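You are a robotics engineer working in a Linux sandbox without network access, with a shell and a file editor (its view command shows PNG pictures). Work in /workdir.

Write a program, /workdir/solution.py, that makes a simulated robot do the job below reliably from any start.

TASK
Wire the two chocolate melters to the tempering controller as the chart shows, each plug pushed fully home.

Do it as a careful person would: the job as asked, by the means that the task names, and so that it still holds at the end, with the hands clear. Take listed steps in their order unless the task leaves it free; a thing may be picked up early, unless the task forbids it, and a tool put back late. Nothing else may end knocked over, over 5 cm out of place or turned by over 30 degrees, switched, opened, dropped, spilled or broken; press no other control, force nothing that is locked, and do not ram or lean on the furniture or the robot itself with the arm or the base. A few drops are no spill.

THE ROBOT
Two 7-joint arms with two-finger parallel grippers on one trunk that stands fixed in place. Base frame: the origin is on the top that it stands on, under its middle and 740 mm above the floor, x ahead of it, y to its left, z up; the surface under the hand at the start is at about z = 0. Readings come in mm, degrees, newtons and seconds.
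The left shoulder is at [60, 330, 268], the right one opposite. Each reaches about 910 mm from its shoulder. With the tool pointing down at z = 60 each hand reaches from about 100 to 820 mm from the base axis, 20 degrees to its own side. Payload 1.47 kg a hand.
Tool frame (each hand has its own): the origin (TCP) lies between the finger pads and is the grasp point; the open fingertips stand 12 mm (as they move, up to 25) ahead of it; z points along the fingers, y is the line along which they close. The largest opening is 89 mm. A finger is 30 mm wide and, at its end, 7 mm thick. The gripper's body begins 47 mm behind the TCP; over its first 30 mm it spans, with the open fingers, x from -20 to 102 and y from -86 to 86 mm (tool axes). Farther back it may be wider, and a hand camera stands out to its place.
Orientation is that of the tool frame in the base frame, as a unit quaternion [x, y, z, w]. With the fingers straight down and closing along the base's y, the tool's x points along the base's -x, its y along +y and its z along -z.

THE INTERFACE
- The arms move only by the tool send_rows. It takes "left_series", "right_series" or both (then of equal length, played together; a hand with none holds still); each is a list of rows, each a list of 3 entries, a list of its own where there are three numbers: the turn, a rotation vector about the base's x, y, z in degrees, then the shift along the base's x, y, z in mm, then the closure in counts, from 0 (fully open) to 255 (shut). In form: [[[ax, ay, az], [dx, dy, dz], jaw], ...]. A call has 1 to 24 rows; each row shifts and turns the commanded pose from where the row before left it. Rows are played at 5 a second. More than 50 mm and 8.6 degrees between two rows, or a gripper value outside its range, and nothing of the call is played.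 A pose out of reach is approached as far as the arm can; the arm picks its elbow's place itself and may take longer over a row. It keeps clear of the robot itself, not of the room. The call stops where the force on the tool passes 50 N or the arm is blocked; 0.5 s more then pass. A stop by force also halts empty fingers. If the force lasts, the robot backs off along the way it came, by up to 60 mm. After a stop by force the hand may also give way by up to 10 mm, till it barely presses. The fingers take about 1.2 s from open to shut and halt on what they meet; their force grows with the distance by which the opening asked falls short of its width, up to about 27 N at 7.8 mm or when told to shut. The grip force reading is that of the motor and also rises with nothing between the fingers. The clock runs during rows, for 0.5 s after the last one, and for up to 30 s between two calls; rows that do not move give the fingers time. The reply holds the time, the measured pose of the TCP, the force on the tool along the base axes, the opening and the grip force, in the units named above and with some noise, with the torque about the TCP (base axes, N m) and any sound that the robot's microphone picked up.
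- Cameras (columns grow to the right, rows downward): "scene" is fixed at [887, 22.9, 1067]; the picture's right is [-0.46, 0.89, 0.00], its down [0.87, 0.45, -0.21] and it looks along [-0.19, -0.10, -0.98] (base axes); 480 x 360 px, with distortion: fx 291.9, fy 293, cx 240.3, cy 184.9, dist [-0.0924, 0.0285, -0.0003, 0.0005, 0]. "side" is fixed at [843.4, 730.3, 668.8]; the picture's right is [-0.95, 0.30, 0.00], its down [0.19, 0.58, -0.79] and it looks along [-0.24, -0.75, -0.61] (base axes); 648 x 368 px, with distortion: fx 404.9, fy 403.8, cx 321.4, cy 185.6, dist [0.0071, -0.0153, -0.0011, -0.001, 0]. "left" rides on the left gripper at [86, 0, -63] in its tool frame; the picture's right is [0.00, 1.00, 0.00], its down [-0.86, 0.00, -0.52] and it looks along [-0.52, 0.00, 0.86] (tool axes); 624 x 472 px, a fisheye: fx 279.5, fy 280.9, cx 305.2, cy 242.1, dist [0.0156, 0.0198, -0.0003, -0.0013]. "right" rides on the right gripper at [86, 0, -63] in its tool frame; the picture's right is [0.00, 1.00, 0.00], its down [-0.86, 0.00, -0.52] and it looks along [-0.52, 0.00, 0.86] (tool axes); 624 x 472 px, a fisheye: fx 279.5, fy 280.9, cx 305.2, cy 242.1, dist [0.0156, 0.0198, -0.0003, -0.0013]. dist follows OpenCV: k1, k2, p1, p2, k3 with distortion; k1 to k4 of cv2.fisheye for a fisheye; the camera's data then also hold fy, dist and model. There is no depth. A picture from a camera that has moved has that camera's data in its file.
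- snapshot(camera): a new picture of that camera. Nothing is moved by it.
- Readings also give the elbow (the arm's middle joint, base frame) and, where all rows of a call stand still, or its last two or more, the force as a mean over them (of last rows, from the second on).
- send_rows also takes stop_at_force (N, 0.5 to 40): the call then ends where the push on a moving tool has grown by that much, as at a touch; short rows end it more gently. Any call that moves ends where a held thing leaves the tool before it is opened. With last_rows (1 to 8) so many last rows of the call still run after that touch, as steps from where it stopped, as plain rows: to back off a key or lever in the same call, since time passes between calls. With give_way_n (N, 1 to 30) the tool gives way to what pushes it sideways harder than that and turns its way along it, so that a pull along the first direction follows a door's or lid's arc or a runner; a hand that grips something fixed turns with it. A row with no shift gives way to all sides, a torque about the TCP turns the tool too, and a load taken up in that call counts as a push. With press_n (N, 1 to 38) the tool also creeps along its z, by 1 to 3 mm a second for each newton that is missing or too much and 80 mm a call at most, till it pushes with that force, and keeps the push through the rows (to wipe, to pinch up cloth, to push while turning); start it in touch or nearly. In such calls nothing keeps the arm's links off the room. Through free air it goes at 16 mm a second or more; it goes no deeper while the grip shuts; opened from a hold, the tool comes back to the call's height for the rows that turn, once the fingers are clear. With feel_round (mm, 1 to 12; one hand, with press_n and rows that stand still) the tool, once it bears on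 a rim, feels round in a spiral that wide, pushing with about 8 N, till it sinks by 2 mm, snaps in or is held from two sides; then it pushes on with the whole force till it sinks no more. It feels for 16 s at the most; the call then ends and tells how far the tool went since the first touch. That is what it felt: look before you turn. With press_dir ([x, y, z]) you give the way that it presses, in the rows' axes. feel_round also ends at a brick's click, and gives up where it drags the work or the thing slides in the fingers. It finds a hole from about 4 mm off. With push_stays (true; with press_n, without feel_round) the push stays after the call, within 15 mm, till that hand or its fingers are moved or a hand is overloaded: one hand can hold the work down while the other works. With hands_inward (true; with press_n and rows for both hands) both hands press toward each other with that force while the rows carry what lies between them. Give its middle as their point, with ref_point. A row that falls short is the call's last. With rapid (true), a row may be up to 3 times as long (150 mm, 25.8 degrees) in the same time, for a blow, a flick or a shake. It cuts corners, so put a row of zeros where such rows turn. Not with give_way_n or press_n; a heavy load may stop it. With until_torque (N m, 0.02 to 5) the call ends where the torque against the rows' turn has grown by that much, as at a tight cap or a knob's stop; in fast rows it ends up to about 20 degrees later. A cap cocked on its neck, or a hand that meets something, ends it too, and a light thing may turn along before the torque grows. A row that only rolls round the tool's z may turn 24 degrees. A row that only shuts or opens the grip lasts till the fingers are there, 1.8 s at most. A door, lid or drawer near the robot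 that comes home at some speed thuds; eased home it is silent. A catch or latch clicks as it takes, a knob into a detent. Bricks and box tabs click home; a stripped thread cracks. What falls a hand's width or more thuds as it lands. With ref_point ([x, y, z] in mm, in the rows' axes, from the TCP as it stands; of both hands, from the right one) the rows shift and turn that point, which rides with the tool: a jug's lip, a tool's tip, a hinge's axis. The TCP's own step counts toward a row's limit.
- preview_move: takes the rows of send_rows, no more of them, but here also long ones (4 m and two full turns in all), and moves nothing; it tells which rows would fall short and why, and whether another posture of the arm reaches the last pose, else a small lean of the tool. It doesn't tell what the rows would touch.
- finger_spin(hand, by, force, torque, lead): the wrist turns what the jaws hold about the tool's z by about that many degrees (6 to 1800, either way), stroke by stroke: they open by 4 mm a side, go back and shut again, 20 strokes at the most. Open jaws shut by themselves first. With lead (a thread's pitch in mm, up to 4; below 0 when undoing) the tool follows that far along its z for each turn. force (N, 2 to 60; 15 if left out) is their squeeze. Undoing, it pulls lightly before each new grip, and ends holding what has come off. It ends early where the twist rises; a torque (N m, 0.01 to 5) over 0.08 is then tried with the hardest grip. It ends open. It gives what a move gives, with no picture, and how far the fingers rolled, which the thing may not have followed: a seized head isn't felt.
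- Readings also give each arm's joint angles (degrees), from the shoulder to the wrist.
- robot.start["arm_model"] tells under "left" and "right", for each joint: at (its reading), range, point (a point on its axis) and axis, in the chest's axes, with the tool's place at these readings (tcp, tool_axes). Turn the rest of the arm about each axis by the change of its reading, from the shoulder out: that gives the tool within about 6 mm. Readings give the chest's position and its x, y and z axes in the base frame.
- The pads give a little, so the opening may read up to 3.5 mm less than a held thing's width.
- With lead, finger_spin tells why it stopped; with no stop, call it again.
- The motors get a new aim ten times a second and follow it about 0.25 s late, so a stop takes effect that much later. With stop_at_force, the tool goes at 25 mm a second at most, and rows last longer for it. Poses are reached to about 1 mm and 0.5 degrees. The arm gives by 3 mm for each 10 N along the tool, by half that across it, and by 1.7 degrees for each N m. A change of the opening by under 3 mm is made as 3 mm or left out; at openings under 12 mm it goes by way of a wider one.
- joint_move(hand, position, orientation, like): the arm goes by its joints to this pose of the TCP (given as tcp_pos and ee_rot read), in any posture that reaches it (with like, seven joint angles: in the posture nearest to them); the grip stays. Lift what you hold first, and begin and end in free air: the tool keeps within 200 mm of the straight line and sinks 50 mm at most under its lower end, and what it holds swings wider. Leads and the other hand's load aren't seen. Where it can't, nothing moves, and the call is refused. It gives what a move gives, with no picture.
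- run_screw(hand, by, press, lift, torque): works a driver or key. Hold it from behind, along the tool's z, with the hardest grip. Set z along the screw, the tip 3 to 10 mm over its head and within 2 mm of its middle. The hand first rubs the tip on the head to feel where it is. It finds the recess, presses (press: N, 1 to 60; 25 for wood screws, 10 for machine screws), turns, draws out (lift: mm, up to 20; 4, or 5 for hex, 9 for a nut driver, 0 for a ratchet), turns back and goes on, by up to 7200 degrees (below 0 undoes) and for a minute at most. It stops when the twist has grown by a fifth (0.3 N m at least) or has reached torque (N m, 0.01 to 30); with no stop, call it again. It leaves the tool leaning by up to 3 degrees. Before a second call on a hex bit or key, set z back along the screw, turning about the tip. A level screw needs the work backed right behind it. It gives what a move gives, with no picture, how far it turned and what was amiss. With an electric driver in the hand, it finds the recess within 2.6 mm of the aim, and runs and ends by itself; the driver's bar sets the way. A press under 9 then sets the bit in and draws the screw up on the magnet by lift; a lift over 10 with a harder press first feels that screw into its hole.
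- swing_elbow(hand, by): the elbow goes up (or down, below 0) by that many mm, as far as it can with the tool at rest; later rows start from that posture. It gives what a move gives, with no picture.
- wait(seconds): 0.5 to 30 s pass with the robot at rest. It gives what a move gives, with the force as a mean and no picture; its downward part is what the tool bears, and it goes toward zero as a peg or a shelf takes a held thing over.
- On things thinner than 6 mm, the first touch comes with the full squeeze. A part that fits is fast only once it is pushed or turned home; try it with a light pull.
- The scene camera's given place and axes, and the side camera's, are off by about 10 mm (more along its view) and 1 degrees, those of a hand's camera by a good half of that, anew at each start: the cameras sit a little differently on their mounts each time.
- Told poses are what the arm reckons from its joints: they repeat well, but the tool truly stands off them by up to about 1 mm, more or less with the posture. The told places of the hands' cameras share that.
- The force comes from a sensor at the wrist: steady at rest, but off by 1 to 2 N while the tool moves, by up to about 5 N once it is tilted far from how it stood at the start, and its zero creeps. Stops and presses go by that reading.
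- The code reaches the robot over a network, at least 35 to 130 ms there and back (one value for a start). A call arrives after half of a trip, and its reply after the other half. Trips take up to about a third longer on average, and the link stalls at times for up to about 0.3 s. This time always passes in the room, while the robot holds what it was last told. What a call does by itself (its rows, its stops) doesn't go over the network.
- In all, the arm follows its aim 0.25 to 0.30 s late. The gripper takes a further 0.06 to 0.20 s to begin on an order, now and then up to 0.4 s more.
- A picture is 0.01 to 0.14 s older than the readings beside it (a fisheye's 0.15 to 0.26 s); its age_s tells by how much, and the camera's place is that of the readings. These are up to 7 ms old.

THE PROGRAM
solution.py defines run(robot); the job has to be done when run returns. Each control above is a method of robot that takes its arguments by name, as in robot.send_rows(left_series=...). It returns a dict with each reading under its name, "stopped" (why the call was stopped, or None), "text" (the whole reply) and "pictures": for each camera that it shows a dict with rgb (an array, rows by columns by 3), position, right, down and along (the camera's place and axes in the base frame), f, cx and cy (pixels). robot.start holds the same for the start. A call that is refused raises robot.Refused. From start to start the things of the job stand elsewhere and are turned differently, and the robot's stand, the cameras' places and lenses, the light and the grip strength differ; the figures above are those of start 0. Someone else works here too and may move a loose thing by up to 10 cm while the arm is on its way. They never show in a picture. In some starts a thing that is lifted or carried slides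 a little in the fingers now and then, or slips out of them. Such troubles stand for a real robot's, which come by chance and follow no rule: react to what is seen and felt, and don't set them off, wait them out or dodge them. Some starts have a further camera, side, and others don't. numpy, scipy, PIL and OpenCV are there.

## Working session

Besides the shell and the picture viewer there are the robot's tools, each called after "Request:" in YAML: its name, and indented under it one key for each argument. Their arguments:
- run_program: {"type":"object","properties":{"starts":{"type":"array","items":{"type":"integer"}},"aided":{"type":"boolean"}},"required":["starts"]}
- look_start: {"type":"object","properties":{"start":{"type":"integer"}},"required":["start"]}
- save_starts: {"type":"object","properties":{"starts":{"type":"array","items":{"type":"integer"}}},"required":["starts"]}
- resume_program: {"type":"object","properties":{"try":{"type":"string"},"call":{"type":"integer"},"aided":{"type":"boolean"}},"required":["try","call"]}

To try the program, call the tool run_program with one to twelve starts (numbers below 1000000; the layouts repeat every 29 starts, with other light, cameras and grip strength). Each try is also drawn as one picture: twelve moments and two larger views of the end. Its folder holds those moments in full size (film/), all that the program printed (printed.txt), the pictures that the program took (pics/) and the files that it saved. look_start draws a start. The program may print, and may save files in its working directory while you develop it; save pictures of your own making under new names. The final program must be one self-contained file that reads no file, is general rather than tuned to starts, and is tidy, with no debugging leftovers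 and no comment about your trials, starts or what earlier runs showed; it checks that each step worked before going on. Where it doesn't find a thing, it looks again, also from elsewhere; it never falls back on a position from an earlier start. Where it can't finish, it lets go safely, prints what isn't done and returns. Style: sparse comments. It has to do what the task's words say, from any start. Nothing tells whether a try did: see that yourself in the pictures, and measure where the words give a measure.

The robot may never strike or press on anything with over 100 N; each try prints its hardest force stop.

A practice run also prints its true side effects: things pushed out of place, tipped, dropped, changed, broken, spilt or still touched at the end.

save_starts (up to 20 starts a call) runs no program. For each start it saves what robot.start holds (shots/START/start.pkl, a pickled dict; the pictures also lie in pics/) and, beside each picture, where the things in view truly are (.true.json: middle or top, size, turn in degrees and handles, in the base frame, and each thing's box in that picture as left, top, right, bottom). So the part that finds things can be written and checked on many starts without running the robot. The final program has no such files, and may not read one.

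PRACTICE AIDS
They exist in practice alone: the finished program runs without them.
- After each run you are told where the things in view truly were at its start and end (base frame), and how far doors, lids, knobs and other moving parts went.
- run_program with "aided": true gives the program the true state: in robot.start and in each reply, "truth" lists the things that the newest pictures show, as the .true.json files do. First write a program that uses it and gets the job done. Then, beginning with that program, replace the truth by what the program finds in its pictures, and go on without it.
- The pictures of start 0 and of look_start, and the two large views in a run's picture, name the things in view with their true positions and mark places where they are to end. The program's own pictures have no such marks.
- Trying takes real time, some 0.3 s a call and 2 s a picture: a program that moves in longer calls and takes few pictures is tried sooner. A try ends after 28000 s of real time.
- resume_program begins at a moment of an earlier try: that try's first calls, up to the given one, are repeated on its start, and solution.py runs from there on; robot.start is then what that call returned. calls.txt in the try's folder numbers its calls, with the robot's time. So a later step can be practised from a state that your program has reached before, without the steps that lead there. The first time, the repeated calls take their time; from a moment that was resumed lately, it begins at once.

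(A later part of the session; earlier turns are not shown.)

```bash
cd /workdir; bash mk.sh final; cat src/job.py
```

```text
# ---------------------------------------------------------------- planning

@dataclass(frozen=True)
class Grip:
    """How a hand takes a plug: how far behind its front, with what lean, how far turned off its axis,
    and how far it then rolls about that axis toward its own shoulder."""
    hand: Hand
    back: float = 23.0
    lean: float = 3.0
    skew: float = 0.0
    roll: float = 0.0

    def pose(self, plug):
        lean = np.radians(self.lean)
        tips = 1.3 + (plug.raised if self.back <= TAIL else 0)
        z = tips + FINGER_REACH * np.cos(lean) + FINGER_HALF_WIDTH * abs(np.sin(lean))
        point, yaw = plug.along(self.back)
        return np.r_[point[:2], z], tool_down(yaw + self.skew, self.lean)

    def lifted(self, plug, height=CARRY_Z):
        p, R = self.pose(plug)
        return p + (height - plug.height) * UP, R

    def way_down(self, plug):
        p, R = self.pose(plug)
        above = p - 80 * R[:, 2]
        way = [(above + 80 * UP, R), (above, R), (p, R)]
        return way if self.hand.room.hand_gap([(above, R)]) < 40 else way[1:]

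    def rolled(self, plug, height=SOCKET_Z):
        p, R = self.pose(plug)
        spin = turn(-heading(plug.pose[2]) * np.radians(self.roll) * self.hand.outward)
        return plug.at(0) + spin @ (p - plug.at(0)) + (height - plug.height) * UP, spin @ R

    def behind(self, plug):
        """Fingers round the boot of a plug in a socket, to push on the rear of its body."""
        p, R = self.rolled(plug)
        return p + (BODY + FINGER_HALF_WIDTH + 2 - self.back) * heading(plug.pose[2]) + 8 * R[:, 2], R

    def tip(self, plug):
        """The end of the gripped plug's pin, in the tool's frame."""
        p, R = self.pose(plug)
        return (plug.at(-PLUGS[plug.colour]["pin"]) - p) @ R

    def opening(self, plug):
        skew = np.radians(self.skew)
        return 12 + 2 * PLUGS[plug.colour]["radius"] / abs(np.cos(skew)) + 2 * FINGER_HALF_WIDTH * abs(np.tan(skew))

    def meets(self, cords, plug):
        """Which points of other cords lie under or between the fingers on their way down."""
        p, R = self.pose(plug)
        x, y, _ = np.abs((cords - p) @ R).T
        return (x < FINGER_HALF_WIDTH + 2) & (y < self.opening(plug) / 2 + 8)

    def is_clean(self, cords, plug):
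        return np.count_nonzero(self.meets(cords, plug)) <= 5


@dataclass
class Plan:
    """A grip and the postures to start it from, best first. The plug goes to the socket, or is let go at `end`."""
    grip: Grip
    postures: np.ndarray
    gap: float
    end: tuple = None
    dragged: bool = False


@dataclass
class Record:
    """What has been tried for one socket: the grips that failed, and where its plug was laid on the way."""
    turns: int = 0
    failed: list = field(default_factory=list)
    laid: list = field(default_factory=list)


class Planner:
    """Finds grips and postures for bringing a plug into one socket; what has been tried before counts against."""

    def __init__(self, scene, socket, record):
        self.scene, self.socket, self.room = scene, socket, scene.room
        self.failed, self.laid = record.failed, record.laid
        self.holds = {hand: self.find_holds(hand) for hand in scene.hands}
        upright = itertools.starmap(Grip, itertools.product(scene.hands, (23, 29, 18), (3, 10, -8)))
        self.grips = self.rank(replace(grip, roll=roll) for grip in upright for roll in self.rolls(grip))
        self.fits, self.reaches = {}, {}

    def rolls(self, grip):
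        """A few rolls to try, and the least one that takes the hand past the box next to the socket's."""
        clear = (roll for roll in sorted(range(-30, 31, 2), key=abs)
                 if self.room.hand_gap(self.way_in(replace(grip, roll=roll))) > 2.5)
        return dict.fromkeys((0, 18, -15, 30, -28, next(clear, 0)))

    def rank(self, grips, back=23):
        costs = [(1.5 * abs(grip.back - back) + 0.8 * abs(grip.lean - 3) + abs(grip.roll) / 2
                  + abs(wrap(2 * grip.skew)) / 2 + 35 * (abs(grip.skew) > 90) + 15 * self.failed.count(grip), grip)
                 for grip in grips]
        return sorted(costs, key=lambda entry: entry[0])

    def find_holds(self, hand):
        """Postures in which shut fingers press on the box behind the socket: above it, on it, their gap and cost."""
        name, index = self.socket
        box, pose, found = BOXES[name], self.scene.boxes[name], [(np.zeros((0, 7)),) * 2 + (np.zeros(0),) * 2]
        for offset, roll, spin in itertools.product((0, -35, 35, -70, 70), (0, 20, 40), (0, 90, 180)):
            along = box["sockets"][index] + offset
            R = turn(heading(pose[2]) * np.radians(-hand.outward * roll)) @ tool_down(pose[2] + spin * hand.outward)
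            corner = np.abs(R[2, :2]) @ [FINGER_HALF_WIDTH, 7]
            p = place([-box["rim"], along, box["height"] + corner], pose) - FINGER_REACH * R[:, 2]
            body = p + HAND_POINTS[HAND_POINTS[:, 2] < -10] @ R.T
            if abs(along) < box["width"] - 25 and block_gaps(body, self.room.boxes).min() > 8:
                postures = hand.arm.postures(p + 60 * UP, R, hand.q)
                above, down, gaps = hand.follow(postures, [(p + 60 * UP, R), (p, R)], hand.room_gap)
                costs = np.full(len(gaps), abs(offset) / 12 + roll / 20)
                found.append([part[::1 + len(gaps) // 8] for part in (above, down, gaps, costs)])
        return [np.concatenate(part) for part in zip(*found)]

    def hold_gaps(self, hand, Q):
        """The room that each hold of the other hand has, for each posture of this one."""
        above, down, gaps, _ = self.holds[hand.other]
        return np.minimum(np.minimum(hand.arm_gaps(Q, above), hand.arm_gaps(Q, down)), gaps)

    def way_in(self, grip):
        """Over the other leads, down in front of the socket, and home."""
        pin = PLUGS[socket_colour(self.socket)]["pin"]
        return [grip.rolled(self.scene.seat(self.socket, out), height)
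                for out, height in ((pin + 24, CARRY_Z), (pin + 9, SOCKET_Z), (0, SOCKET_Z))]

    def fits_socket(self, grip):
        if grip not in self.fits:
            hand, way = grip.hand, self.way_in(grip)
            self.fits[grip] = False
            if len(self.holds[hand.other][0]) and self.room.hand_gap(way) > 2:
                end = hand.follow(hand.arm.postures(*way[1], hand.q), way[1:], hand.room_gap)[1]
                self.fits[grip] = len(end) and self.hold_gaps(hand, end).max() > LEAST_GAP
        return self.fits[grip]

    def carry(self, grip, plug, end):
        """The way of a plug from the table to a pose, round any corner of a box; None if there is none."""
        start = grip.lifted(plug)
        if self.room.hand_gap([grip.pose(plug), start], grip.tip(plug)) < 3:
            return None
        via = (start[0] + end[0]) / 2 + 70 * heading(self.scene.seat(self.socket).pose[2])
        ways = [start, end], [start, (via, turn(turn_between(start[1], end[1]) / 2) @ start[1]), end]
        return next((way for way in ways if self.room.hand_gap(way, grip.tip(plug)) > 3), None)

    def best_grip(self, path_of):
        """The best grip and postures for a path that ends at the socket; the plain grip wins if it has room."""
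        best = (-np.inf, None)
        for cost, grip in self.grips:
            if best[0] > 42 - cost:
                break
            hand, path = grip.hand, self.fits_socket(grip) and path_of(grip)
            if not path:
                continue
            Q, end, gaps = hand.follow(hand.arm.postures(*path[0], hand.q), path, hand.room_gap)
            if len(Q):
                holds = self.hold_gaps(hand, end)
                hold = (worth(holds) - self.holds[hand.other][3]).argmax(1)
                gaps = np.minimum(gaps, holds[np.arange(len(Q)), hold])
                merits = hand.merit(Q, gaps) + hand.merit(end, gaps) - cost - self.holds[hand.other][3][hold]
                order = [k for k in np.argsort(-merits) if gaps[k] > LEAST_GAP]
                if order and merits[order[0]] > best[0]:
                    best = merits[order[0]], Plan(grip, Q[order], gaps[order[0]])
        return best[1]

    def takes(self, grip, plug):
        """The postures over a plug from which the hand gets down to it, the roomiest first, and their gaps."""
        key, hand, path = (replace(grip, roll=0), plug), grip.hand, grip.way_down(plug)
        if key not in self.reaches:
            Q, gaps = np.zeros((0, 7)), np.zeros(0)
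            if hand.arm.may_reach(*path[-1]) and self.room.hand_gap(path) > 4:
                Q, _, gaps = hand.follow(hand.arm.postures(*path[0], hand.q), path, hand.room_gap)
            self.reaches[key] = Q, gaps
        return self.reaches[key]

    def insertion(self, plug, cords):
        def path_of(grip):
            if grip.is_clean(cords, plug) and len(self.takes(grip, plug)[0]):
                way_in = self.way_in(grip)
                carry = self.carry(grip, plug, way_in[0])
                return carry and grip.way_down(plug) + carry + way_in[1:]

        return self.best_grip(path_of)

    def second_push(self):
        def path_of(grip):
            p, R = grip.behind(self.scene.seat(self.socket, 7))
            return [(p + 140 * UP, R), (p, R), grip.behind(self.scene.seat(self.socket))]

        return self.best_grip(path_of)

    def in_cord_reach(self, point, used=TAIL):
        """Whether a point of the lead, so far from its loose plug's front, can get there from a seated mate."""
        mate = self.scene.mate(self.socket)
        span = np.linalg.norm(point - self.scene.seat(mate).at(TAIL))
        return mate not in self.scene.entered or span < 0.67 * (CORD_LENGTH + TAIL - used)

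    def spot_cost(self, spot, cords):
        """A good place for a plug is clear of cords and boxes and lies before the socket, facing it."""
        seat = self.scene.seat(self.socket)
        out, along, _ = place(spot.at(0) - seat.at(0), [0, 0, -seat.pose[2]])
        askew, used = abs(wrap(spot.pose[2] - seat.pose[2])), sum(spot.distance(point) < 25 for point in self.laid)
        return spot.crowding(cords, 30) + np.hypot(2 * (out - 50), along) / 33 + askew / 17 + 2 * used

    def spots(self, cords):
        """Places on the table to lay the plug, the best first."""
        seat = self.scene.seat(self.socket)
        poses = place(grid(np.arange(-15, 190, 20), np.arange(-240, 241, 20), [0]).reshape(-1, 3), seat.pose)
        spots = [Plug(seat.colour, np.r_[pose[:2], seat.pose[2] + yaw], PLUGS[seat.colour]["radius"])
                 for pose in poses for yaw in (0, -35, 35, -70, 70, 180)]
        return sorted((spot for spot in spots if self.box_gap(spot) > 30 and self.in_cord_reach(spot.at(TAIL))),
                      key=lambda spot: self.spot_cost(spot, cords))

    def box_gap(self, plug):
        return block_gaps(plug.at(np.array([0, 20, 55])), self.room.boxes).min()

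    def table_grips(self, plug):
        hands = sorted(self.scene.hands, key=lambda hand: -hand.outward * plug.pose[1])
        ways = itertools.product((3, -8, 18, -18, 30, -30, -45), (0, -20, 20, -40, 40), (0, 180), (14, 26, 4, -3))
        return self.rank((Grip(hand, back, lean, skew + flip) for lean, skew, flip, back in ways for hand in hands), 14)

    def shift(self, plug, cords, spots, least, serves=bool):
        """A way to lay an awkward plug on a spot that serves. Taken askew, it comes to lie along the fingers."""
        for _, grip in self.table_grips(plug):
            if not (grip.is_clean(cords, plug) and (self.takes(grip, plug)[1] > least).any()):
                continue
            hand = grip.hand
            for spot, lean in itertools.product(spots, dict.fromkeys((grip.lean, 3, -8, -18))):
                laying = replace(grip, lean=lean, skew=180 * round(grip.skew / 180))
                p, R = laying.pose(spot)
                down = p + 22 * abs(np.sin(np.radians(grip.lean - lean))) * UP, R
                carry = (serves(spot) and (self.takes(laying, spot)[1] > least).any() and self.room.hand_gap([down]) > 8
                         and self.carry(grip, plug, (down[0] + (CARRY_Z - spot.height) * UP, R)))
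                if carry:
                    path = grip.way_down(plug) + carry + [down]
                    Q, _, gaps = hand.follow(self.takes(grip, plug)[0], path, hand.room_gap)
                    if (gaps > least).any():
                        return Plan(grip, Q[np.argsort(-hand.merit(Q, gaps))], gaps.max(), down)
        return None

    def drag(self, plug, cords):
        """A way to pull a plug that cannot be taken cleanly to a better place, by its cord or by its body."""
        def grip_cost(grip):
            return (np.count_nonzero(grip.meets(cords, plug)) + abs(grip.lean - 3) / 4 + abs(wrap(2 * grip.skew)) / 8
                    + grip.back / 20 + 2 * max(plug.along(grip.back)[0][2] - 8, 0)
                    + 10 * sum(bad.back == grip.back for bad in self.failed if bad))

        def pull_cost(grip, offset):
            end = plug.moved(offset, grip.back)
            met = np.any([grip.meets(cords - offset * share, plug) for share in np.linspace(0, 1, 6)], 0)
            idle = np.linalg.norm(end.at(0) - plug.at(0)) < 25
            return (self.spot_cost(end, cords) + max(70 - self.box_gap(end), 0) / 2 + np.linalg.norm(offset) / 30
                    + np.count_nonzero(met & (cords[:, 2] > 8)) / 3 + 60 * idle)

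        backs = TAIL + 6 * np.arange(3, len(plug.cord) - 2, 3)
        on_cord = [Grip(*way) for way in itertools.product(self.scene.hands, backs, (3, -15, 18, -30, 30), (0, 180))]
        grips = sorted([grip for _, grip in self.table_grips(plug)] + on_cord, key=grip_cost)
        grips = itertools.islice((grip for grip in grips if len(self.takes(grip, plug)[0])), 25)
        offsets = [length * heading(yaw) for length in (40, 70, 100, 140) for yaw in range(0, 360, 30)]
        costs = {grip: grip_cost(grip) - worth(self.takes(grip, plug)[1].max()) / 2 for grip in grips}
        ways = sorted(itertools.product(costs, offsets), key=lambda way: costs[way[0]] + pull_cost(*way))
        for least, (grip, offset) in [(GOOD_GAP, way) for way in ways[:100]] + [(LEAST_GAP, way) for way in ways]:
            hand, (p, R) = grip.hand, grip.pose(plug)
            pull = [(p, R), (p + offset - plug.raised * (grip.back <= TAIL) * UP, R)]
            if self.in_cord_reach(p + offset, grip.back) and self.room.hand_gap(pull) > 4:
                Q, _, gaps = hand.follow(self.takes(grip, plug)[0], grip.way_down(plug) + pull, hand.room_gap)
                if (gaps > least).any():
                    return Plan(grip, Q[np.argsort(-hand.merit(Q, gaps))], gaps.max(), pull[1], dragged=True)
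        return None

    def plan(self, plug, cords):
        """Straight to the socket if that has room; else to a spot from which it has, or at least nearer to one.
        A plug that hangs in the air, or that may be the other lead's, is laid elsewhere first."""
        @functools.cache
< truncated lines 275-316 >
...)
        self.hands = left, right = [Hand(self.link, self.room, side) for side in ("left", "right")]
        left.other, right.other = right, left
        self.scene = Scene(self.hands, self.room)
        self.records = collections.defaultdict(Record)
        self.socket, self.grip = None, None

    def run(self):
        for hand in self.hands:
            hand.go(np.r_[hand.pos[:2] + [40, 0], 470])
        self.scene.get_bearings()
        while True:
            self.scene.survey()
            self.socket, self.grip = self.next_socket(), None
            if self.socket is None:
                return
            record = self.records[self.socket]
            record.turns += 1
            debug("==", self.socket, self.link.state["time_s"])  #DBG
            planner = Planner(self.scene, self.socket, record)
            try:
                if self.socket in self.scene.entered:
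                    self.push_again(planner)
                else:
                    self.move_plug(planner)
            except Trouble as trouble:
                print("%s, socket %d: %s" % (self.socket[0], self.socket[1] + 1, trouble))
                record.failed.append(self.grip)
                self.let_go()

    def next_socket(self):
        """Finish what is begun; else take the lead whose plugs the loops of the others would lie on."""
        scene = self.scene

        def covers(lead, other):
            ends = np.array([scene.seat(socket).at(TAIL) for socket in lead])
            radius, yaw = np.linalg.norm(ends[1] - ends[0]) / 2, scene.boxes["controller"][2]
            loop = block([*ends.mean(0)[:2], yaw], [0, 0, 0], [0.48 * CORD_LENGTH - 0.57 * radius, radius, 99])
            return sum(np.clip(1 - block_gaps(scene.plugs[socket].at(BODY), [loop]) / 70, 0, 1)
                       for socket in other if scene.plugs.get(socket))

        def rank(entry):
            lead, socket, mate = entry
            others = [other for other in scene.leads if other != lead and not set(other) <= scene.entered]
            span = np.linalg.norm(scene.seat(socket).at(0) - scene.plugs[mate].at(0)) if scene.plugs.get(mate) else 0
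            failures = len(self.records[socket].failed)
            return (failures // 3, socket not in scene.entered, self.socket not in lead,
                    mate not in scene.entered, sum(covers(lead, other) - covers(other, lead) for other in others),
                    failures // 2, socket != self.socket, -span)

        wanted = [(lead, socket, mate) for lead in scene.leads for socket, mate in (lead, lead[::-1])
                  if socket not in scene.home & scene.entered and self.records[socket].turns < MOST_TURNS
                  and (socket in scene.entered or scene.plugs.get(socket))]
        return min(wanted, key=rank)[1] if wanted else None

    def move_plug(self, planner):
        """Bring the socket's plug home, or to a better place to take it from."""
        scene = self.scene
        plug, cords = scene.cords_round(self.socket)
        if plug.crowding(cords, 45) > 2:
            scene.plugs[self.socket] = scene.look_again(scene.go_over(plug.at(BODY), 190), plug)
            plug, cords = scene.cords_round(self.socket)
        plan = planner.plan(plug, cords)
        if plan is None:
            raise Trouble("the %s plug cannot be reached" % plug.colour)
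        grip, hand = self.begin(plan, plan.grip.opening(plug))
        debug_plan(self, plan, plug, cords)  #DBG
        hand.move(*grip.way_down(plug)[-2], stop_at_force=8)
        if grip.back <= TAIL:
            plug = scene.look_again(hand, plug)
        pull = min(5 + len(planner.failed), 9)
        if plan.dragged:
            planner.failed.append(grip)     # so that another drag, if one is needed, is a different one
            self.drag(plug, plan.end[0], pull)
        else:
            self.carry(planner, plug, cords, plan.end, pull)
        if plan.end:
            planner.laid.append(plan.end[0])
            scene.plugs[self.socket] = plug.moved(hand.pos - grip.pose(plug)[0], grip.back)

    def drag(self, plug, end, pull):
        hand = self.grip.hand
        self.close_on(plug, 6)
        debug("  dragging", hand.width, hand.pos)  #DBG
        if hand.width < 1:
            raise Trouble("the fingers closed on nothing")
        hand.go(hand.pos + 6 * UP)
        hand.go(end + 6 * UP, mm=5, stop_at_force=pull)
        self.lay_down(np.r_[hand.pos[:2], end[2]], hand.rot)

    def carry(self, planner, plug, cords, end, pull):
        grip, hand = self.grip, self.grip.hand
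        self.close_on(plug, 3.5)
        if not self.holds_plug(hand):
            self.scene.doubted.append(plug)
            raise Trouble("the fingers closed to %.1f mm, not on the plug alone" % hand.width)
        over = (end[0] + (CARRY_Z - PLUGS[plug.colour]["radius"]) * UP, end[1]) if end else planner.way_in(grip)[0]
        slid, way = planner.slide(grip, plug, cords, over)
        debug("  slide", place(slid.at(0) - plug.at(0), [0, 0, -plug.pose[2]])[:2], plug.crowding(cords, 14), slid.crowding(cords, 14), len(way))  #DBG
        if (slid.pose != plug.pose).any():
            hand.move(*grip.lifted(plug, plug.height + 5))
            hand.move(*grip.lifted(slid, plug.height + 5), mm=5, stop_at_force=pull)
        try:
            for pose in way:
                hand.move(*pose, mm=10, stop_at_force=pull)
            if end:
                self.lay_down(*end)
            else:
                self.insert(planner)
        except Trouble:
            self.give_back(slid, cords)
            raise

    def begin(self, plan, opening):
        self.grip, hand = plan.grip, plan.grip.hand
        self.scene.park(hand.other)
        hand.set_opening(opening)
        hand.travel(plan.postures)
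        return self.grip, hand

    def close_on(self, plug, leeway):
        """Go down, at most `leeway` short of the table, and shut the fingers. For a cord, feel for the table."""
        hand, (p, R) = self.grip.hand, self.grip.pose(plug)
        hand.move(p - 32 * R[:, 2], R, mm=10, stop_at_force=8)
        if hand.go(p - 4 * UP * (self.grip.back > TAIL), R, mm=5, stop_at_force=6):
            if hand.pos[2] > p[2] + leeway:
                raise Trouble("the fingers met something over the plug")
            hand.go(hand.pos + 0.7 * UP)
        hand.set_opening(0)
        hand.rest()

    def holds_plug(self, hand):
        return hand.jaw == 255 and -3 < hand.width - 2 * PLUGS[socket_colour(self.socket)]["radius"] < 1.5

    def lay_down(self, p, R):
        hand = self.grip.hand
        hand.go(p + UP, R, mm=5, stop_at_force=4)
        hand.set_opening(hand.width + 12)
        hand.rise()

    def give_back(self, plug, cords):
        """After a failed try, lay a plug that is still in the hand on a clear place on the way back."""
        grip, hand = self.grip, self.grip.hand
        self.lift_holder(hand.other)
        if self.socket in self.scene.entered or not self.holds_plug(hand):
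            return
        seat = self.scene.seat(self.socket)
        if np.linalg.norm(hand.pos - grip.rolled(seat)[0]) < 35:
            hand.go(hand.pos + 20 * heading(seat.pose[2]), mm=5, stop_at_force=15)
            hand.go(hand.pos + (CARRY_Z - SOCKET_Z) * UP, mm=10, stop_at_force=5)
        yaw = bearing(hand.rot[:, 0]) - grip.skew
        here = np.r_[(hand.pos - grip.back * heading(yaw))[:2], plug.pose[2] + wrap(yaw - plug.pose[2])]
        spots = [Plug(plug.colour, pose, plug.height - plug.raised) for pose in np.linspace(here, plug.pose, 12)[2:]]
        spots = [spot for spot in spots[:-1] if self.room.hand_gap([grip.pose(spot)], grip.tip(spot)) > 8] + spots[-1:]
        spot = min(spots, key=lambda spot: spot.crowding(cords, 26) + np.linalg.norm((spot.pose - here)[:2]) / 20)
        hand.go(*grip.lifted(spot), mm=10, stop_at_force=6)
        self.lay_down(np.r_[hand.pos[:2], grip.pose(spot)[0][2]], hand.rot)

    def insert(self, planner):
        hand, seat = self.grip.hand, self.scene.seat(self.socket)
        _, ready, home = planner.way_in(self.grip)
        hand.move(*ready, mm=10, stop_at_force=6)
        self.hold_box(hand.other, planner)
        hand.tare()
        self.link.snapped = False
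        self.scene.home.discard(self.socket)
        self.find_hole(hand, seat, ready, home[0])
        self.scene.begun.add(self.socket)
        if self.push(hand, home[0], 5) < 5 and not self.link.snapped:
            raise Trouble("the plug gave way in the fingers")
        self.scene.entered.add(self.socket)
        if not self.link.snapped:
            self.push_from_behind(hand)
        self.leave(hand)

    def push_again(self, planner):
        plan = planner.second_push()
        if plan is None:
            raise Trouble("the plug in the socket cannot be reached")
        grip, hand = self.begin(plan, 26)
        p, R = grip.behind(self.scene.seat(self.socket, 7))
        hand.move(p, R, mm=10, stop_at_force=5)
        self.hold_box(hand.other, planner)
        hand.tare()
        self.link.snapped = False
        self.push_from_behind(hand)
        self.leave(hand)

    def hold_box(self, hand, planner):
        above, _, _, costs = planner.holds[hand]
        gaps = planner.hold_gaps(hand.other, hand.other.q[None])[0]
        if gaps.max() < LEAST_GAP:
            raise Trouble("there is no room to hold the box")
        merits = np.where(gaps >= LEAST_GAP, hand.merit(above, gaps) - costs, -np.inf)
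        debug("  hold", gaps[merits.argmax()].round(), gaps.max().round(), costs[merits.argmax()])  #DBG
        hand.set_opening(0)
        hand.travel(above[np.argsort(-merits)[:np.isfinite(merits).sum()]])
        top = hand.pos - 60 * UP
        hand.move(top + 7 * UP, mm=10, stop_at_force=8)
        hand.tare()
        if not hand.go(top - 7 * UP, mm=1.2, stop_at_force=4):
            raise Trouble("the box is not under the holding hand")
        for _ in range(12):
            if hand.force[2] > HOLD_FORCE - 5:
                return
            self.link.bear({hand: HOLD_FORCE * UP})
        raise Trouble("the box could not be held")

    def find_hole(self, hand, seat, ready, home):
        """Bring the pin into the socket's hole, feeling round for it where it meets the face."""
        out, pin = heading(seat.pose[2]), PLUGS[seat.colour]["pin"]
        side = np.cross(UP, out)
        for offset in (0 * UP, 5 * UP, -5 * UP, 5 * side, -5 * side):
            if offset.any():
                hand.go(hand.pos + 10 * out, mm=5)
                hand.go(ready[0] + offset, ready[1], mm=5)
                hand.rest()
            if not self.holds_plug(hand):
                raise Trouble("the plug slipped out of the fingers")
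            hand.go(home + offset - 3 * out, ready[1], mm=3, stop_at_force=3)
            touch = (hand.pos - home) @ out
            debug("  touch", touch, pin)  #DBG
            if self.link.snapped or touch < pin - 4:
                return
            hand.rest(3, press_n=6, press_dir=(-out).tolist(), feel_round=7)
            left = (hand.pos - home) @ out
            debug("  felt", left, place(hand.pos - home, [0, 0, -seat.pose[2]]))  #DBG
            if self.link.snapped or left < min(touch - 2.5, pin) or left < min(touch - 1.8, pin - 2.8):
                return
        raise Trouble("the socket's hole was not found")

    def push(self, hand, home, overrun):
        """Push straight in against the other hand, on past the snap to the stop; tells the most force before it."""
        out, most = heading(self.scene.seat(self.socket).pose[2]), 0.0
        for step in range(30):
            push, left = hand.force @ out, (hand.pos - home) @ out
            if self.link.snapped:
                enough, deepest = np.clip(most + 5, SEATING_PUSH, FULL_PUSH), -overrun - 4
            else:
                enough, deepest, most = FULL_PUSH, -overrun, max(most, push)
            if push > enough or left < deepest:
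                break
            astray = hand.pos - home - left * out
            righting = np.clip(astray * [1, 1, 2.2], [-4, -4, -9], [4, 4, 9])
            wanted = 8 if abs(astray[2]) > 2.8 and step < 4 else min(push + 8, FULL_PUSH + 4)
            if self.link.bear({hand: wanted * out + righting, hand.other: HOLD_FORCE * UP - 0.45 * push * out}):
                break
        debug("  pushed", self.link.snapped, most, push, left, hand.force, hand.other.force)  #DBG
        for _ in range(5):
            if np.linalg.norm(hand.force) < 3.5:
                break
            self.link.bear({hand: 0 * UP, hand.other: HOLD_FORCE * UP}, 25)
        return most

    def push_from_behind(self, hand):
        """Where the plug slides in the fingers, take it by its boot and push on the rear of its body."""
        plug, out = PLUGS[socket_colour(self.socket)], 7
        for _ in range(4):
            boot = self.grip.behind(self.scene.seat(self.socket, out))
            if not hand.has_room(*boot):
                raise Trouble("there is no room behind the plug")
            hand.set_opening(26)
            hand.go(*boot, mm=5, stop_at_force=6)
            hand.set_opening(0)
            hand.rest()
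            debug("  boot", out, hand.width)  #DBG
            if plug["cord"] + 1.5 < hand.width < 2 * plug["radius"] - 2:
                break
            out += 5 if hand.width > plug["radius"] else -5
        else:
            raise Trouble("the plug's boot was not found")
        if self.push(hand, self.grip.behind(self.scene.seat(self.socket))[0], 12) < FULL_PUSH and not self.link.snapped:
            raise Trouble("the plug did not go home")

    def leave(self, hand):
        self.scene.home.add(self.socket)
        hand.set_opening(26)
        hand.go(hand.pos + 4 * heading(self.scene.seat(self.socket).pose[2]) + 12 * UP, mm=7)
        self.lift_holder(hand.other)
        hand.rise()

    def lift_holder(self, hand):
        if hand.pos[2] < CLEAR_Z and hand.jaw == 255:
            hand.go(hand.pos + 65 * UP, mm=20)
            with contextlib.suppress(Trouble):
                self.scene.park(hand)

    def let_go(self):
        """Free both hands, without letting anything fall, and take them up."""
        if self.grip:
            hand = self.grip.hand
            self.lift_holder(hand.other)
            if hand.jaw == 255 and hand.width > 1 and self.socket not in self.scene.entered:
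                hand.go(np.r_[hand.pos[:2], min(hand.pos[2], 33)], mm=5, stop_at_force=4)
            hand.set_opening(max(26, hand.width + 12))
            hand.rise()


def run(robot):
    job = Job(robot)
    debug_start(job)  #DBG
    try:
        job.run()
    except Trouble as trouble:
        print("Stopped:", trouble)
    if not job.scene.leads:
        print("Not done: nothing is wired.")
    for name, index in itertools.chain(*job.scene.leads):
        if (name, index) not in job.scene.home & job.scene.entered:
            print("Not done: no plug is home in socket %d of the %s." % (index + 1, name))
    debug_end(job)  #DBG
```

```bash
cd /workdir; cat src/scene.py; cat dev/dbg.py; head -c 5000 runs/029_start1019/debug.txt; cat runs/029_start1019/printed.txt | head
```

```text
# ---------------------------------------------------------------- what is where

class Scene:
    """Looks with the hands' cameras and keeps track of the boxes and the plugs."""

    def __init__(self, hands, room):
        self.hands, self.room = hands, room
        self.boxes, self.views = {}, []
        self.leads = []     # pairs of sockets to be joined
        self.plugs = {}     # for each empty socket the loose plug that belongs in it
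        self.doubted = []   # what was taken for a plug, but did not look or feel like one from close by
        self.unclear = set()    # colours of which it is in doubt which loose plug hangs on a seated one
        self.begun = set()  # sockets that a plug was put into
        self.entered = set()    # those in which it is seen
        self.home = set()   # those in which it is fully home

    def look_from(self, hand, p, R):
        try:
            hand.reach(p, R)
        except Trouble:
            debug("  no look:", p)  #DBG
            return []
        return [hand.look()]

    def park(self, hand):
        hand.reach([540, self.room.middle + hand.outward * 430, 330], tool_down(0))

    def seat(self, socket, out=0.0):
        """A plug in a socket, or `out` in front of it."""
        pose = self.boxes[socket[0]]
        front = place(socket_point(*socket) + [out, 0, 0], pose)
        return Plug(socket_colour(socket), np.r_[front[:2], pose[2]], SOCKET_Z)

    def blocks(self):
        plugs = [block(self.seat(socket).pose, [22, 0, SOCKET_Z], [24, 7, 7]) for socket in self.entered]
        return self.room.boxes + plugs

    def chart_views(self):
        for x, y, z, yaw, lean in ((440, 260, 375, 25, 35), (480, 170, 400, 10, 30), (460, 340, 350, 40, 40)):
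            for hand in self.hands:
                for view in self.look_from(hand, [x, hand.outward * y, z], tool_down(hand.outward * yaw, lean)):
                    yield hand, view

    def table_views(self):
        """Rounds of pictures of the boxes' faces and of the table in front of them."""
        face = self.boxes["controller"][0] + BOXES["controller"]["depth"] if self.boxes else 510
        left, right = self.hands
        for x, z, lean, spots in ((125, 255, -4, ((left, 240), (right, -240))),
                                  (130, 220, -18, ((right, -400), (left, 70))),
                                  (130, 220, -18, ((left, 400), (right, -70))),
                                  (110, 190, 5, ((right, -180), (left, 180)))):
            yield [(hand, view) for hand, y in spots
                   for view in self.look_from(hand, [min(face + x, 660), self.room.middle + y, z], tool_down(0, lean))]

    def get_bearings(self):
        """Find the chart and the boxes, calibrate the cameras on the sockets, and read the wiring."""
        more_charts, charts, fits = self.chart_views(), [], []
        for hand, view in more_charts:
            charts.append((hand, view))
            fits.append(find_chart([view]))
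            if len(fits) >= 2 and max(fit[1] for fit in fits) > CHART_SEEN:
                break
        else:
            raise Trouble("the chart was not found")
        chart = max(fits, key=lambda fit: fit[1])[0]
        self.room.set_chart(chart, 6)

        shots = []
        for more in self.table_views():
            shots += more
            boxes = find_boxes([view for _, view in shots]) if shots else {}
            if len(boxes) == len(BOXES):
                break
        else:
            raise Trouble("the melters and the controller were not all found")
        self.boxes = boxes
        self.room.set_boxes(boxes)
        self.calibrate(shots)

        for hand, view in charts:
            view.set_mount(hand.mount)
        chart = find_chart([view for _, view in charts], chart)[0]
        self.room.set_chart(chart, 0)
        while True:
            leads, clearness = read_chart([view for _, view in charts], chart)
            if clearness > LINE_SEEN:
                debug("chart", chart, leads, clearness)  #DBG
                self.leads = leads
                return
            charts.append(next(more_charts, None))
            if charts[-1] is None:
                raise Trouble("the chart could not be read")

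    def calibrate(self, shots):
        face = self.boxes["controller"][0] + BOXES["controller"]["depth"]
        for hand in self.hands:
            self.park(hand.other)
            for x, y, z, yaw, lean in ((130, 130, 230, 0, 0), (90, 210, 150, 45, 0),
                                       (90, 80, 150, -45, 0), (70, 130, 110, 0, 15)):
                p = [face + x, self.room.middle + hand.outward * y, z]
                shots += [(hand, view) for view in self.look_from(hand, p, tool_down(hand.outward * yaw, lean))]
        cameras = [[view for owner, view in shots if owner is hand] for hand in self.hands]
        for reach in (20, 6):
            sightings = sight_rings([view for _, view in shots], self.boxes, reach)
            self.boxes, mounts, errors = adjust(sightings, self.boxes, cameras)
        debug("calibrated", len(errors), np.median(errors), mounts, self.boxes)  #DBG
        if np.count_nonzero(errors < 2) < 16:
            raise Trouble("the sockets were not seen well enough")
        for hand, mount in zip(self.hands, mounts):
            hand.mount = mount
            hand.set_opening(26)
        self.room.set_boxes(self.boxes)

    def survey(self):
        """Look at the table afresh, and from elsewhere while something is missing or in doubt."""
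        self.views, found, looked_at = [], {colour: [] for colour in PLUGS}, set()
        for shots in self.table_views():
            views = [view for _, view in shots]
            self.views += views
            if not views:
                continue
            sure = self.locate_boxes()
            self.check_sockets(looked_at)
            plugs, self.unclear = {}, set()
            for colour in PLUGS:
                if any(socket_colour(socket) == colour for socket in self.empty_sockets()):
                    found[colour] += [(plug, view) for view in views
                                      for plug in find_plugs(view, colour, self.blocks(), view.pos, 350)]
                    ranges = {find_height(plug, view, self.views): np.linalg.norm(plug.at(0) - view.pos)
                              for plug, view in found[colour]}
                    choice, clear = self.sort_plugs(colour, distinct(ranges, lambda p: p.quality - ranges[p] / 600))
                    plugs.update(choice)
                    sure &= clear and not any(plug and plug.raised for plug in choice.values())
            if sure:
                break
        if not self.views:
            raise Trouble("the table could not be looked at")
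        self.plugs = plugs
        debug_survey(self)  #DBG

    def locate_boxes(self):
        def sight(poses):
            sightings = sight_rings(self.views, poses, 12)
            return sightings, [name for name in BOXES if len({s[2] for s in sightings if s[1] == name}) < 2]

        poses = self.boxes
        sightings, lost = sight(poses)
        if lost:
            poses = {**poses, **{name: pose for name, pose in find_boxes(self.views, poses).items() if name in lost}}
            sightings, lost = sight(poses)
        fitted = adjust(sightings, poses)[0] if sightings else {}
        for name, pose in fitted.items():
            points = [socket_point(name, index) for index in (0, -1)]
            if name not in lost and np.abs(place(points, pose) - place(points, self.boxes[name])).max() > 2:
                debug("  box moved", name, self.boxes[name], pose)  #DBG
                self.boxes[name] = pose
        self.room.set_boxes(self.boxes)
        return not any(socket[0] in lost for socket in self.empty_sockets())

    def check_sockets(self, looked_at):
        """See which plugs are in their sockets; where one does not seem to be home, look again from above."""
        def outs(seat):
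            views = [view for view in self.views if view.sees_past_fingers(seat.at(np.array([10, 50]))).all()]
            views.sort(key=lambda view: np.linalg.norm(view.pos - seat.at(BODY)))
            return [standing_out(view, seat) for view in views[:2]]

        self.entered = set()
        for socket in sorted(self.begun):
            seat = self.seat(socket)
            if min(outs(seat), default=np.inf) > HOME_WITHIN and socket not in looked_at:
                looked_at.add(socket)
                debug("  from above", socket, outs(seat))  #DBG
                with contextlib.suppress(Trouble):
                    hand = self.go_over(seat.at(BODY + 30), 205)
                    self.views.append(hand.look())
                    self.park(hand)
                debug("    now", outs(seat), self.views[-1].pos - seat.at(BODY))  #DBG
            out = min(outs(seat), default=0)
            if out < np.inf:
                self.entered.add(socket)
            if out > HOME_WITHIN:
                self.home.discard(socket)

    def empty_sockets(self):
        return [socket for lead in self.leads for socket in lead if socket not in self.entered]

    def sort_plugs(self, colour, found):
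        """Which plug goes to which socket, so that each lead joins a pair; and whether that pairing is clear."""
        sockets = [socket for socket in self.empty_sockets() if socket_colour(socket) == colour]
        leads = [lead for lead in self.leads if set(lead) & set(sockets)]
        seated = {socket: self.seat(socket) for lead in leads for socket in lead if socket in self.entered}
        found = found[:len(sockets) + 2]
        ends = found + list(seated.values())
        doubts = np.zeros((len(ends), len(ends)))
        if len(leads) > 1 or len(found) != len(sockets):
            for i, end in enumerate(ends):
                near = sorted(self.views, key=lambda view: np.linalg.norm(view.pos - end.at(100)))[:3]
                doubts[i] = np.min([[link[0] for link in links(view, end, ends)] for view in near], 0)
        doubts = np.minimum(doubts, doubts.T)

        def cost(plugs, lead):
            a, b = (plugs[socket] for socket in lead)
            total = doubts[ends.index(a), ends.index(b)] if a and b else NO_LINK + 10 * [a, b].count(None)
            before = [self.plugs[socket] for socket in lead if self.plugs.get(socket)]
            if a and b and not self.plugs:
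                total += min(abs(wrap(a.pose[2] - b.pose[2])) / 10, 2)
                total += min(abs((a.at(0) - b.at(0)) @ heading(a.pose[2])) / 15, 2)
            for socket in lead:
                plug = plugs[socket]
                if plug and socket in sockets:
                    total += (np.linalg.norm(plug.at(0) - self.seat(socket).at(0)) / 300) ** 2
                    total += 30 * max(0.8 - plug.quality, 0)
                    total += min(4 * sum(plug.distance(other.at(BODY / 2)) < 8 for other in self.doubted), 8)
                    total += min([np.linalg.norm(plug.at(0) - old.at(0)) / 30 for old in before] + [3])
            return total

        pairings, unseen = {}, [None] * min(len(sockets), 2 + len(sockets) - len(found))
        for choice in itertools.permutations(found + unseen, len(sockets)):
            plugs = {**seated, **dict(zip(sockets, choice))}
            key = frozenset(frozenset(plugs[socket] for socket in lead) for lead in leads)
            total = sum(cost(plugs, lead) for lead in leads)
            if total < pairings.get(key, (np.inf,))[0]:
                pairings[key] = total, dict(zip(sockets, choice))
        ranked = sorted(pairings.values(), key=lambda entry: entry[0]) + [(np.inf, None)]
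        debug("  sorted", colour, len(found), "of", len(sockets), np.array([r[0] for r in ranked[:3]]), [int(100 * p.quality) for p in found])  #DBG
        if seated and len(leads) > 1 and ranked[1][0] - ranked[0][0] < CLEAR_PAIRING:
            self.unclear.add(colour)
        return ranked[0][1], ranked[0][0] < min(ranked[1][0] - 2, 18 * len(leads)) and colour not in self.unclear

    def mate(self, socket):
        return next(b for lead in self.leads for a, b in (lead, lead[::-1]) if a == socket)

    def cords_round(self, socket):
        """The socket's plug with its cord, and points on all that it or a hand may get caught in."""
        plug, mate = self.plugs[socket], self.mate(socket)
        other_end = self.seat(mate) if mate in self.entered else self.plugs[mate]
        cord, others = split_cords(self.views, plug, other_end, self.room.boxes)
        lanes = [self.seat(socket).at(np.arange(0, 60, 0.7)) for socket in self.entered]
        return replace(plug, cord=cord), np.vstack([others, *lanes])

    def go_over(self, point, z):
        """The nearer hand, brought with its camera straight above a point."""
        hand = self.hands[int(point[1] < self.room.middle)]
        self.park(hand.other)
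        hand.reach(np.r_[point[:2] - [86, 0], z], tool_down(0))
        return hand

    def look_again(self, hand, plug):
        """The plug as the hand above it sees it now."""
        view = hand.look()
        self.views.append(view)
        pose = fit_plug(view, plug.colour, plug.pose, plug.height, 2.4, 1)[0]
        seen = refit_plug(view, plug.colour, pose, plug.height)
        debug_hover(self, plug, seen)  #DBG
        if seen.quality < 0.7 * PLUG_SEEN or np.linalg.norm(seen.at(BODY / 2) - plug.at(BODY / 2)) > 10:
            self.doubted.append(plug)
            raise Trouble("the %s plug is not where it was" % plug.colour)
        return seen
import time, pickle, traceback
np.set_printoptions(precision=1, suppress=True, linewidth=220)
def print(*a):
    open("debug.txt", "a").write(" ".join(map(str, a)) + "\n")
CAP = 2200
DBG = dict(T=[], t0=time.time(), calls=0, log=[])
def debug(*a):
    s = " ".join("%.2f" % x if isinstance(x, (float, np.floating)) else str(x) for x in a)
    print(s)
def debug_call(link, name, k):
    r = link.state; DBG["calls"] += 1
    h = "left" if "left_series" in k or k.get("hand") == "left" else "right"
    extra = [l for l in r["text"].split("\n") if l.startswith("heard") or "leant" in l or "short" in l]
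    if r["time_s"] > CAP: debug_end(DBG["job"]); raise RuntimeError("cap")
    if name == "wait": return
    if "left_series" in k and "right_series" in k: h = DBG["job"].grip.hand.side; extra.append(r[DBG["job"].grip.hand.other.side + "_wrist_force"])
    open("trace.txt", "a").write("%d %s %s t%.0f %s F%s w%s q%s %s %s %s\n" % (DBG["calls"], name, h, r["time_s"], r[h + "_tcp_pos"], r[h + "_wrist_force"], r[h + "_width"], np.round(r[h + "_joint angles"]), {a: b for a, b in k.items() if a in ("stop_at_force", "press_n", "feel_round")}, (r["stopped"] or "")[:110], extra))
    if any("leant" in l or "thud" in l for l in map(str, extra)) or r["stopped"] and "as was asked" not in r["stopped"] and "sank" not in r["stopped"]: print("  !!", name, h, r["time_s"], r["stopped"], extra)
def debug_start(job):
    DBG["job"] = job; robot = job.link.robot; snap = robot.snapshot
    class R:
        def __getattr__(s, n): return getattr(robot, n)
        def snapshot(s, **k):
            r = snap(**k); DBG["calls"] += 1
            t = r.get("truth")
            if t is not None: DBG["T"] = DBG["T"][-1:] + [t["things"] if isinstance(t, dict) else t]
            p = dict(r["pictures"][k["camera"]]); p["rgb"] = cv2.imencode(".png", p["rgb"])[1]
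            DBG["log"].append(dict(call=DBG["calls"], side=k["camera"], pic=p, truth=t, mount=[h.mount for h in job.hands if h.side == k["camera"]][0], boxes=dict(job.scene.boxes), entered=set(job.scene.entered)))
            return r
    job.link.robot = R()
def true_err(plug):
    best = None
    for T in DBG["T"]:
        for t in T:
            if t["name"] == plug.colour + " plug":
                d = np.array(t["centre"]) - plug.at({"red": 14.5, "yellow": 12}[plug.colour])
                if best is None or np.linalg.norm(d) < np.linalg.norm(best[:3]): best = np.r_[d, (t["yaw"] - 90 - plug.pose[2] + 90) % 180 - 90]
    return "" if best is None else "err %s" % best.round()
def debug_survey(scene):
    print("survey call", DBG["calls"], "views", len(scene.views), "home", len(scene.home), "entered", len(scene.entered), "real %.0f" % (time.time() - DBG["t0"]), "cpu %.0f" % time.process_time())
    print("   ", " | ".join("%s%d %s" % (s[0][0], s[1], p.pose.round() if p else None) + (" BAD" + true_err(p) if p and DBG["T"] and np.abs(np.array(true_err(p)[5:-1].split() or [0], float)).max() > 5 else "") for s, p in scene.plugs.items()))
def debug_hover(scene, plug, seen):
    print("  hover", seen.pose, "q%.2f" % seen.quality, "moved", (seen.pose - plug.pose), true_err(seen))
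def debug_end(job):
    print("END home", len(job.scene.home), "tries", sum(r.turns for r in job.records.values()), "failed", sum(len(r.failed) for r in job.records.values()), "calls", DBG["calls"], "t", job.link.state["time_s"], "real %.0f" % (time.time() - DBG["t0"]))
    import builtins; builtins.print("END home", len(job.scene.home), "tries", sum(r.turns for r in job.records.values()), "failed", sum(len(r.failed) for r in job.records.values()), "real %.0f" % (time.time() - DBG["t0"]))
    pickle.dump(dict(log=DBG["log"]), open("log.pkl", "wb"))
def debug_plan(job, plan, plug, cords):
    g = plan.grip
    print("  grip", g.hand.side, g.back, g.lean, g.skew, g.roll, "gap %d" % plan.gap, "meets", g.meets(cords, plug).sum(), plug.pose.round(), "socket" if plan.end is None else ("DRAG %s" % (plan.end[0] - g.pose(plug)[0]).round() if plan.dragged else plan.end[0].round()), "cpu %.0f" % time.process_time())
  !! send_rows left 1279.5 None ['the left upper arm leant on something, up to 8 N']
   way left 2 0 0 [ 7. 14. -6. 96.  1. 66.  1.]
   way right 2 0 31 [-29.  30.  59.  88. -29.  73.  34.]
  sorted red 4 of 4 [84.7 89.2 90.4] [85, 36, 38, 41]
  sorted yellow 5 of 4 [107.3 108.1 109.6] [40, 41, 44, 37, 37]
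   way right 2 0 2 [-62.  17.  66. 115. -24.  42.  17.]
   way left 3 2 -2 [ 11.  13.  10. 107. -12.  43.  28.]
  sorted red 4 of 4 [84.7 89.7 90.4] [85, 40, 36, 38]
  sorted yellow 6 of 4 [114.3 116.2 116.9] [36, 40, 38, 44, 37, 37]
   way left 2 0 -3 [ -5.  11. -11. 111.  10.  42. -22.]
   way right 2 0 3 [ -5.  37.  53.  86. -46.  62.  57.]
  sorted red 6 of 4 [89.7 91.4 91.4] [76, 40, 41, 38, 42, 38]
  sorted yellow 6 of 4 [121.  122.6 123.4] [39, 36, 37, 38, 37, 37]
   way right 2 0 50 [-17.  42.  57.  81. -32.  79.  41.]
   way left 4 1 0 [ 2. 11. -7. 98.  1. 77. -5.]
  sorted red 5 of 4 [83.3 83.9 84.7] [86, 40, 41, 38, 37]
  sorted yellow 6 of 4 [116.9 117.9 118.7] [37, 35, 38, 39, 36, 37]
survey call 33 views 8 home 0 entered 0 real 2603 cpu 61
    d0 [ 546. -154.  167.] BADerr [-11.   0.   0.  19.] | c0 None | w0 [531. 238. 170.] BADerr [-6.  2.  2.  8.] | c1 [536.  29.  22.] | d1 [ 544. -100.  174.] BADerr [-20.   0.   1.  13.] | c2 [572. 152. -19.] BADerr [-73.   2.  39.  18.] | w1 [535. 147. 171.] BADerr [-13.   1.  -1.   8.] | c3 [535.  95. 172.] BADerr [-13.   2.  -1.   8.]
== ('white melter', 1) 1356.60
   way right 2 0 36 [-46.   0.  43. 100.  -0.  80.  -3.]
   way left 2 0 0 [  7. -11.  19. 134.   4.  56.  23.]
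  hover [ 536.4  150.8 -174.4] q0.34 moved [   1.     3.8 -345.5] err [-14.   0.  -1.  -7.]
   way right 2 0 55 [-43.   0.  40. 100.  -0.  80.  -3.]
   way left 2 0 0 [ 139.  -61.  -83.   93.  -54.   98. -119.]
  grip left 4 -8 0 0.0 gap 22 meets 2 [ 536.  151. -174.] [569. 375.  31.] cpu 73
  hover [ 547.3  155.5 -166.4] q0.27 moved [10.9  4.6  8.1] err [-25.  -3.  -1. -15.]
white melter, socket 2: the yellow plug is not where it was
   way left 3 2 0 [ 125.  -33. -107.   94.  -33.   74.   23.]
   way right 2 0 46 [-20.  25.  47.  89. -21.  71.  29.]
  sorted red 2 of 4 [90.  92.8 94.6] [84, 41]
  sorted yellow 5 of 4 [93.3 95.7 97.3] [41, 40, 42, 38, 36]
   way right 2 0 39 [-41.  10.  43. 115. -11.  40.   8.]
   way left 2 0 0 [ 70.  22. -55. 107.  17.  44.   8.]
  sorted red 3 of 4 [77.8 80.2 90. ] [84, 39, 41]
  sorted yellow 6 of 4 [100.5 101.2 101.5] [39, 41, 37, 38, 38, 36]
   way left 2 0 0 [ 103.  -26. -111.  110.  -29.   45.    4.]
   way right 2 0 37 [ -3.  35.  49.  86. -43.  60.  56.]
  sorted red 5 of 4 [73.3 74.3 75.8] [76, 39, 48, 41, 39]
  sorted yellow 6 of 4 [104.9 105.5 105.8] [39, 42, 37, 38, 38, 36]
   way right 2 0 50 [-12.  38.  48.  82. -25.  77.  37.]
   way left 2 0 -2 [ 116.  -25. -108.   97.  -24.   81.   12.]
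  sorted red 4 of 4 [67.1 69.2 71.7] [87, 39, 39, 41]
  sorted yellow 6 of 4 [ 98.9  99.9 100.3] [39, 42, 36, 37, 38, 36]
survey call 77 views 8 home 0 entered 0 real 2826 cpu 127
    d0 None | c0 None | w0 [536. 236. 161.] BADerr [-11.   2.   2.  17.] | c1 [536.  29.  22.] | d1 [ 537.  -97. -177.] BADerr [-13.  -1.  -3.   4.] | c2 [572. 152. -19.] BADerr [-72.   2.  39.  18.] | w1 [ 535.  297. -174.] BADerr [-13.  -1.   1.  -7.] | c3 [ 534.  101. -174.] BADerr [-12.  -2.  -1.  -7.]
== ('white melter', 1) 1475.70
   way right 2 0 39 [-46.   0.  43. 100.  -0.  80.  -3.]
   way left 4 18 -5 [ 155.   21. -151.  141.   12.   57.   -4.]
  hover [536.  290.9 170.2] q0.34 moved [  0.6  -6.2 344.2] err [-14.   2.   1.   9.]
   way right 2 0 55 [-41.   0.  38. 100.  -0.  80.  -3.]
   way left 4 69 -4 [ 133.  -67.  -82.   84.  -57.  115. -146.]
  grip left 4 -18 0 0.0 gap 36 meets 0 [536. 291. 170.] [568. 352.  35.] cpu 137
  hover [ 543.   299.3 -168.8] q0.38 moved [   7.     8.4 -338.9] err [-21.  -2.   1. -12.]
  slide [  0. -15.] 9.13 0.00 2
white melter, socket 2: the left hand did not get to [536. 313.  73.]: stopped in row 3 (left hand): the force on the tool changed by as much as was asked; the commanded pose now lies on the row's line, as far along as the tool got
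   way left 2 0 0 [ 123.  -36. -103.   94.  -37.   75.   25.]
   way right 2 0 47 [-20.  25.  47.  89. -21.  71.  29.]
  sorted red 3 of 4 [90.  92.9 94.7] [86, 40, 41]
  sorted yellow 6 of 4 [ 97.7 100.7 102.1] [38, 39, 40, 44, 39, 37]
   way right 2 0 29 [-49.  11.  52. 115. -14.  40.  10.]
   way left 2 0 0 [ 70.  22. -55. 107.  17.  44.   8.]
  sorted red 4 of 4 [77.  81.9 82.3] [86, 40, 41, 40]
  sorted yellow 6 of 4 [ 97.8 100.8 102.1] [38, 39, 40, 44, 39, 37]
   way left 2 0 0 [ 103.  -26. -111.  110.  -29.   45.    4.]
   way right 2 0 28 [ -3.  35.  49.  86. -43.  60.  56.]
  sorted red 6 of 4 [72.1 73.4 73.6] [86, 42, 40, 49, 47, 40]
  sorted yellow 6 of 4 [101.2 104.3 105.5] [42, 38, 39, 44, 39, 37]
   way right 2 0 50 [-14.  39.  51.  82. -28.  78.  38.]
   way left 2 0 -2 [ 116.  -25. -108.   97.  -24.   81.   12.]
  sorted red 5 of 4 [71.  72.  72.2] [88, 43, 40, 39, 40]
 
```

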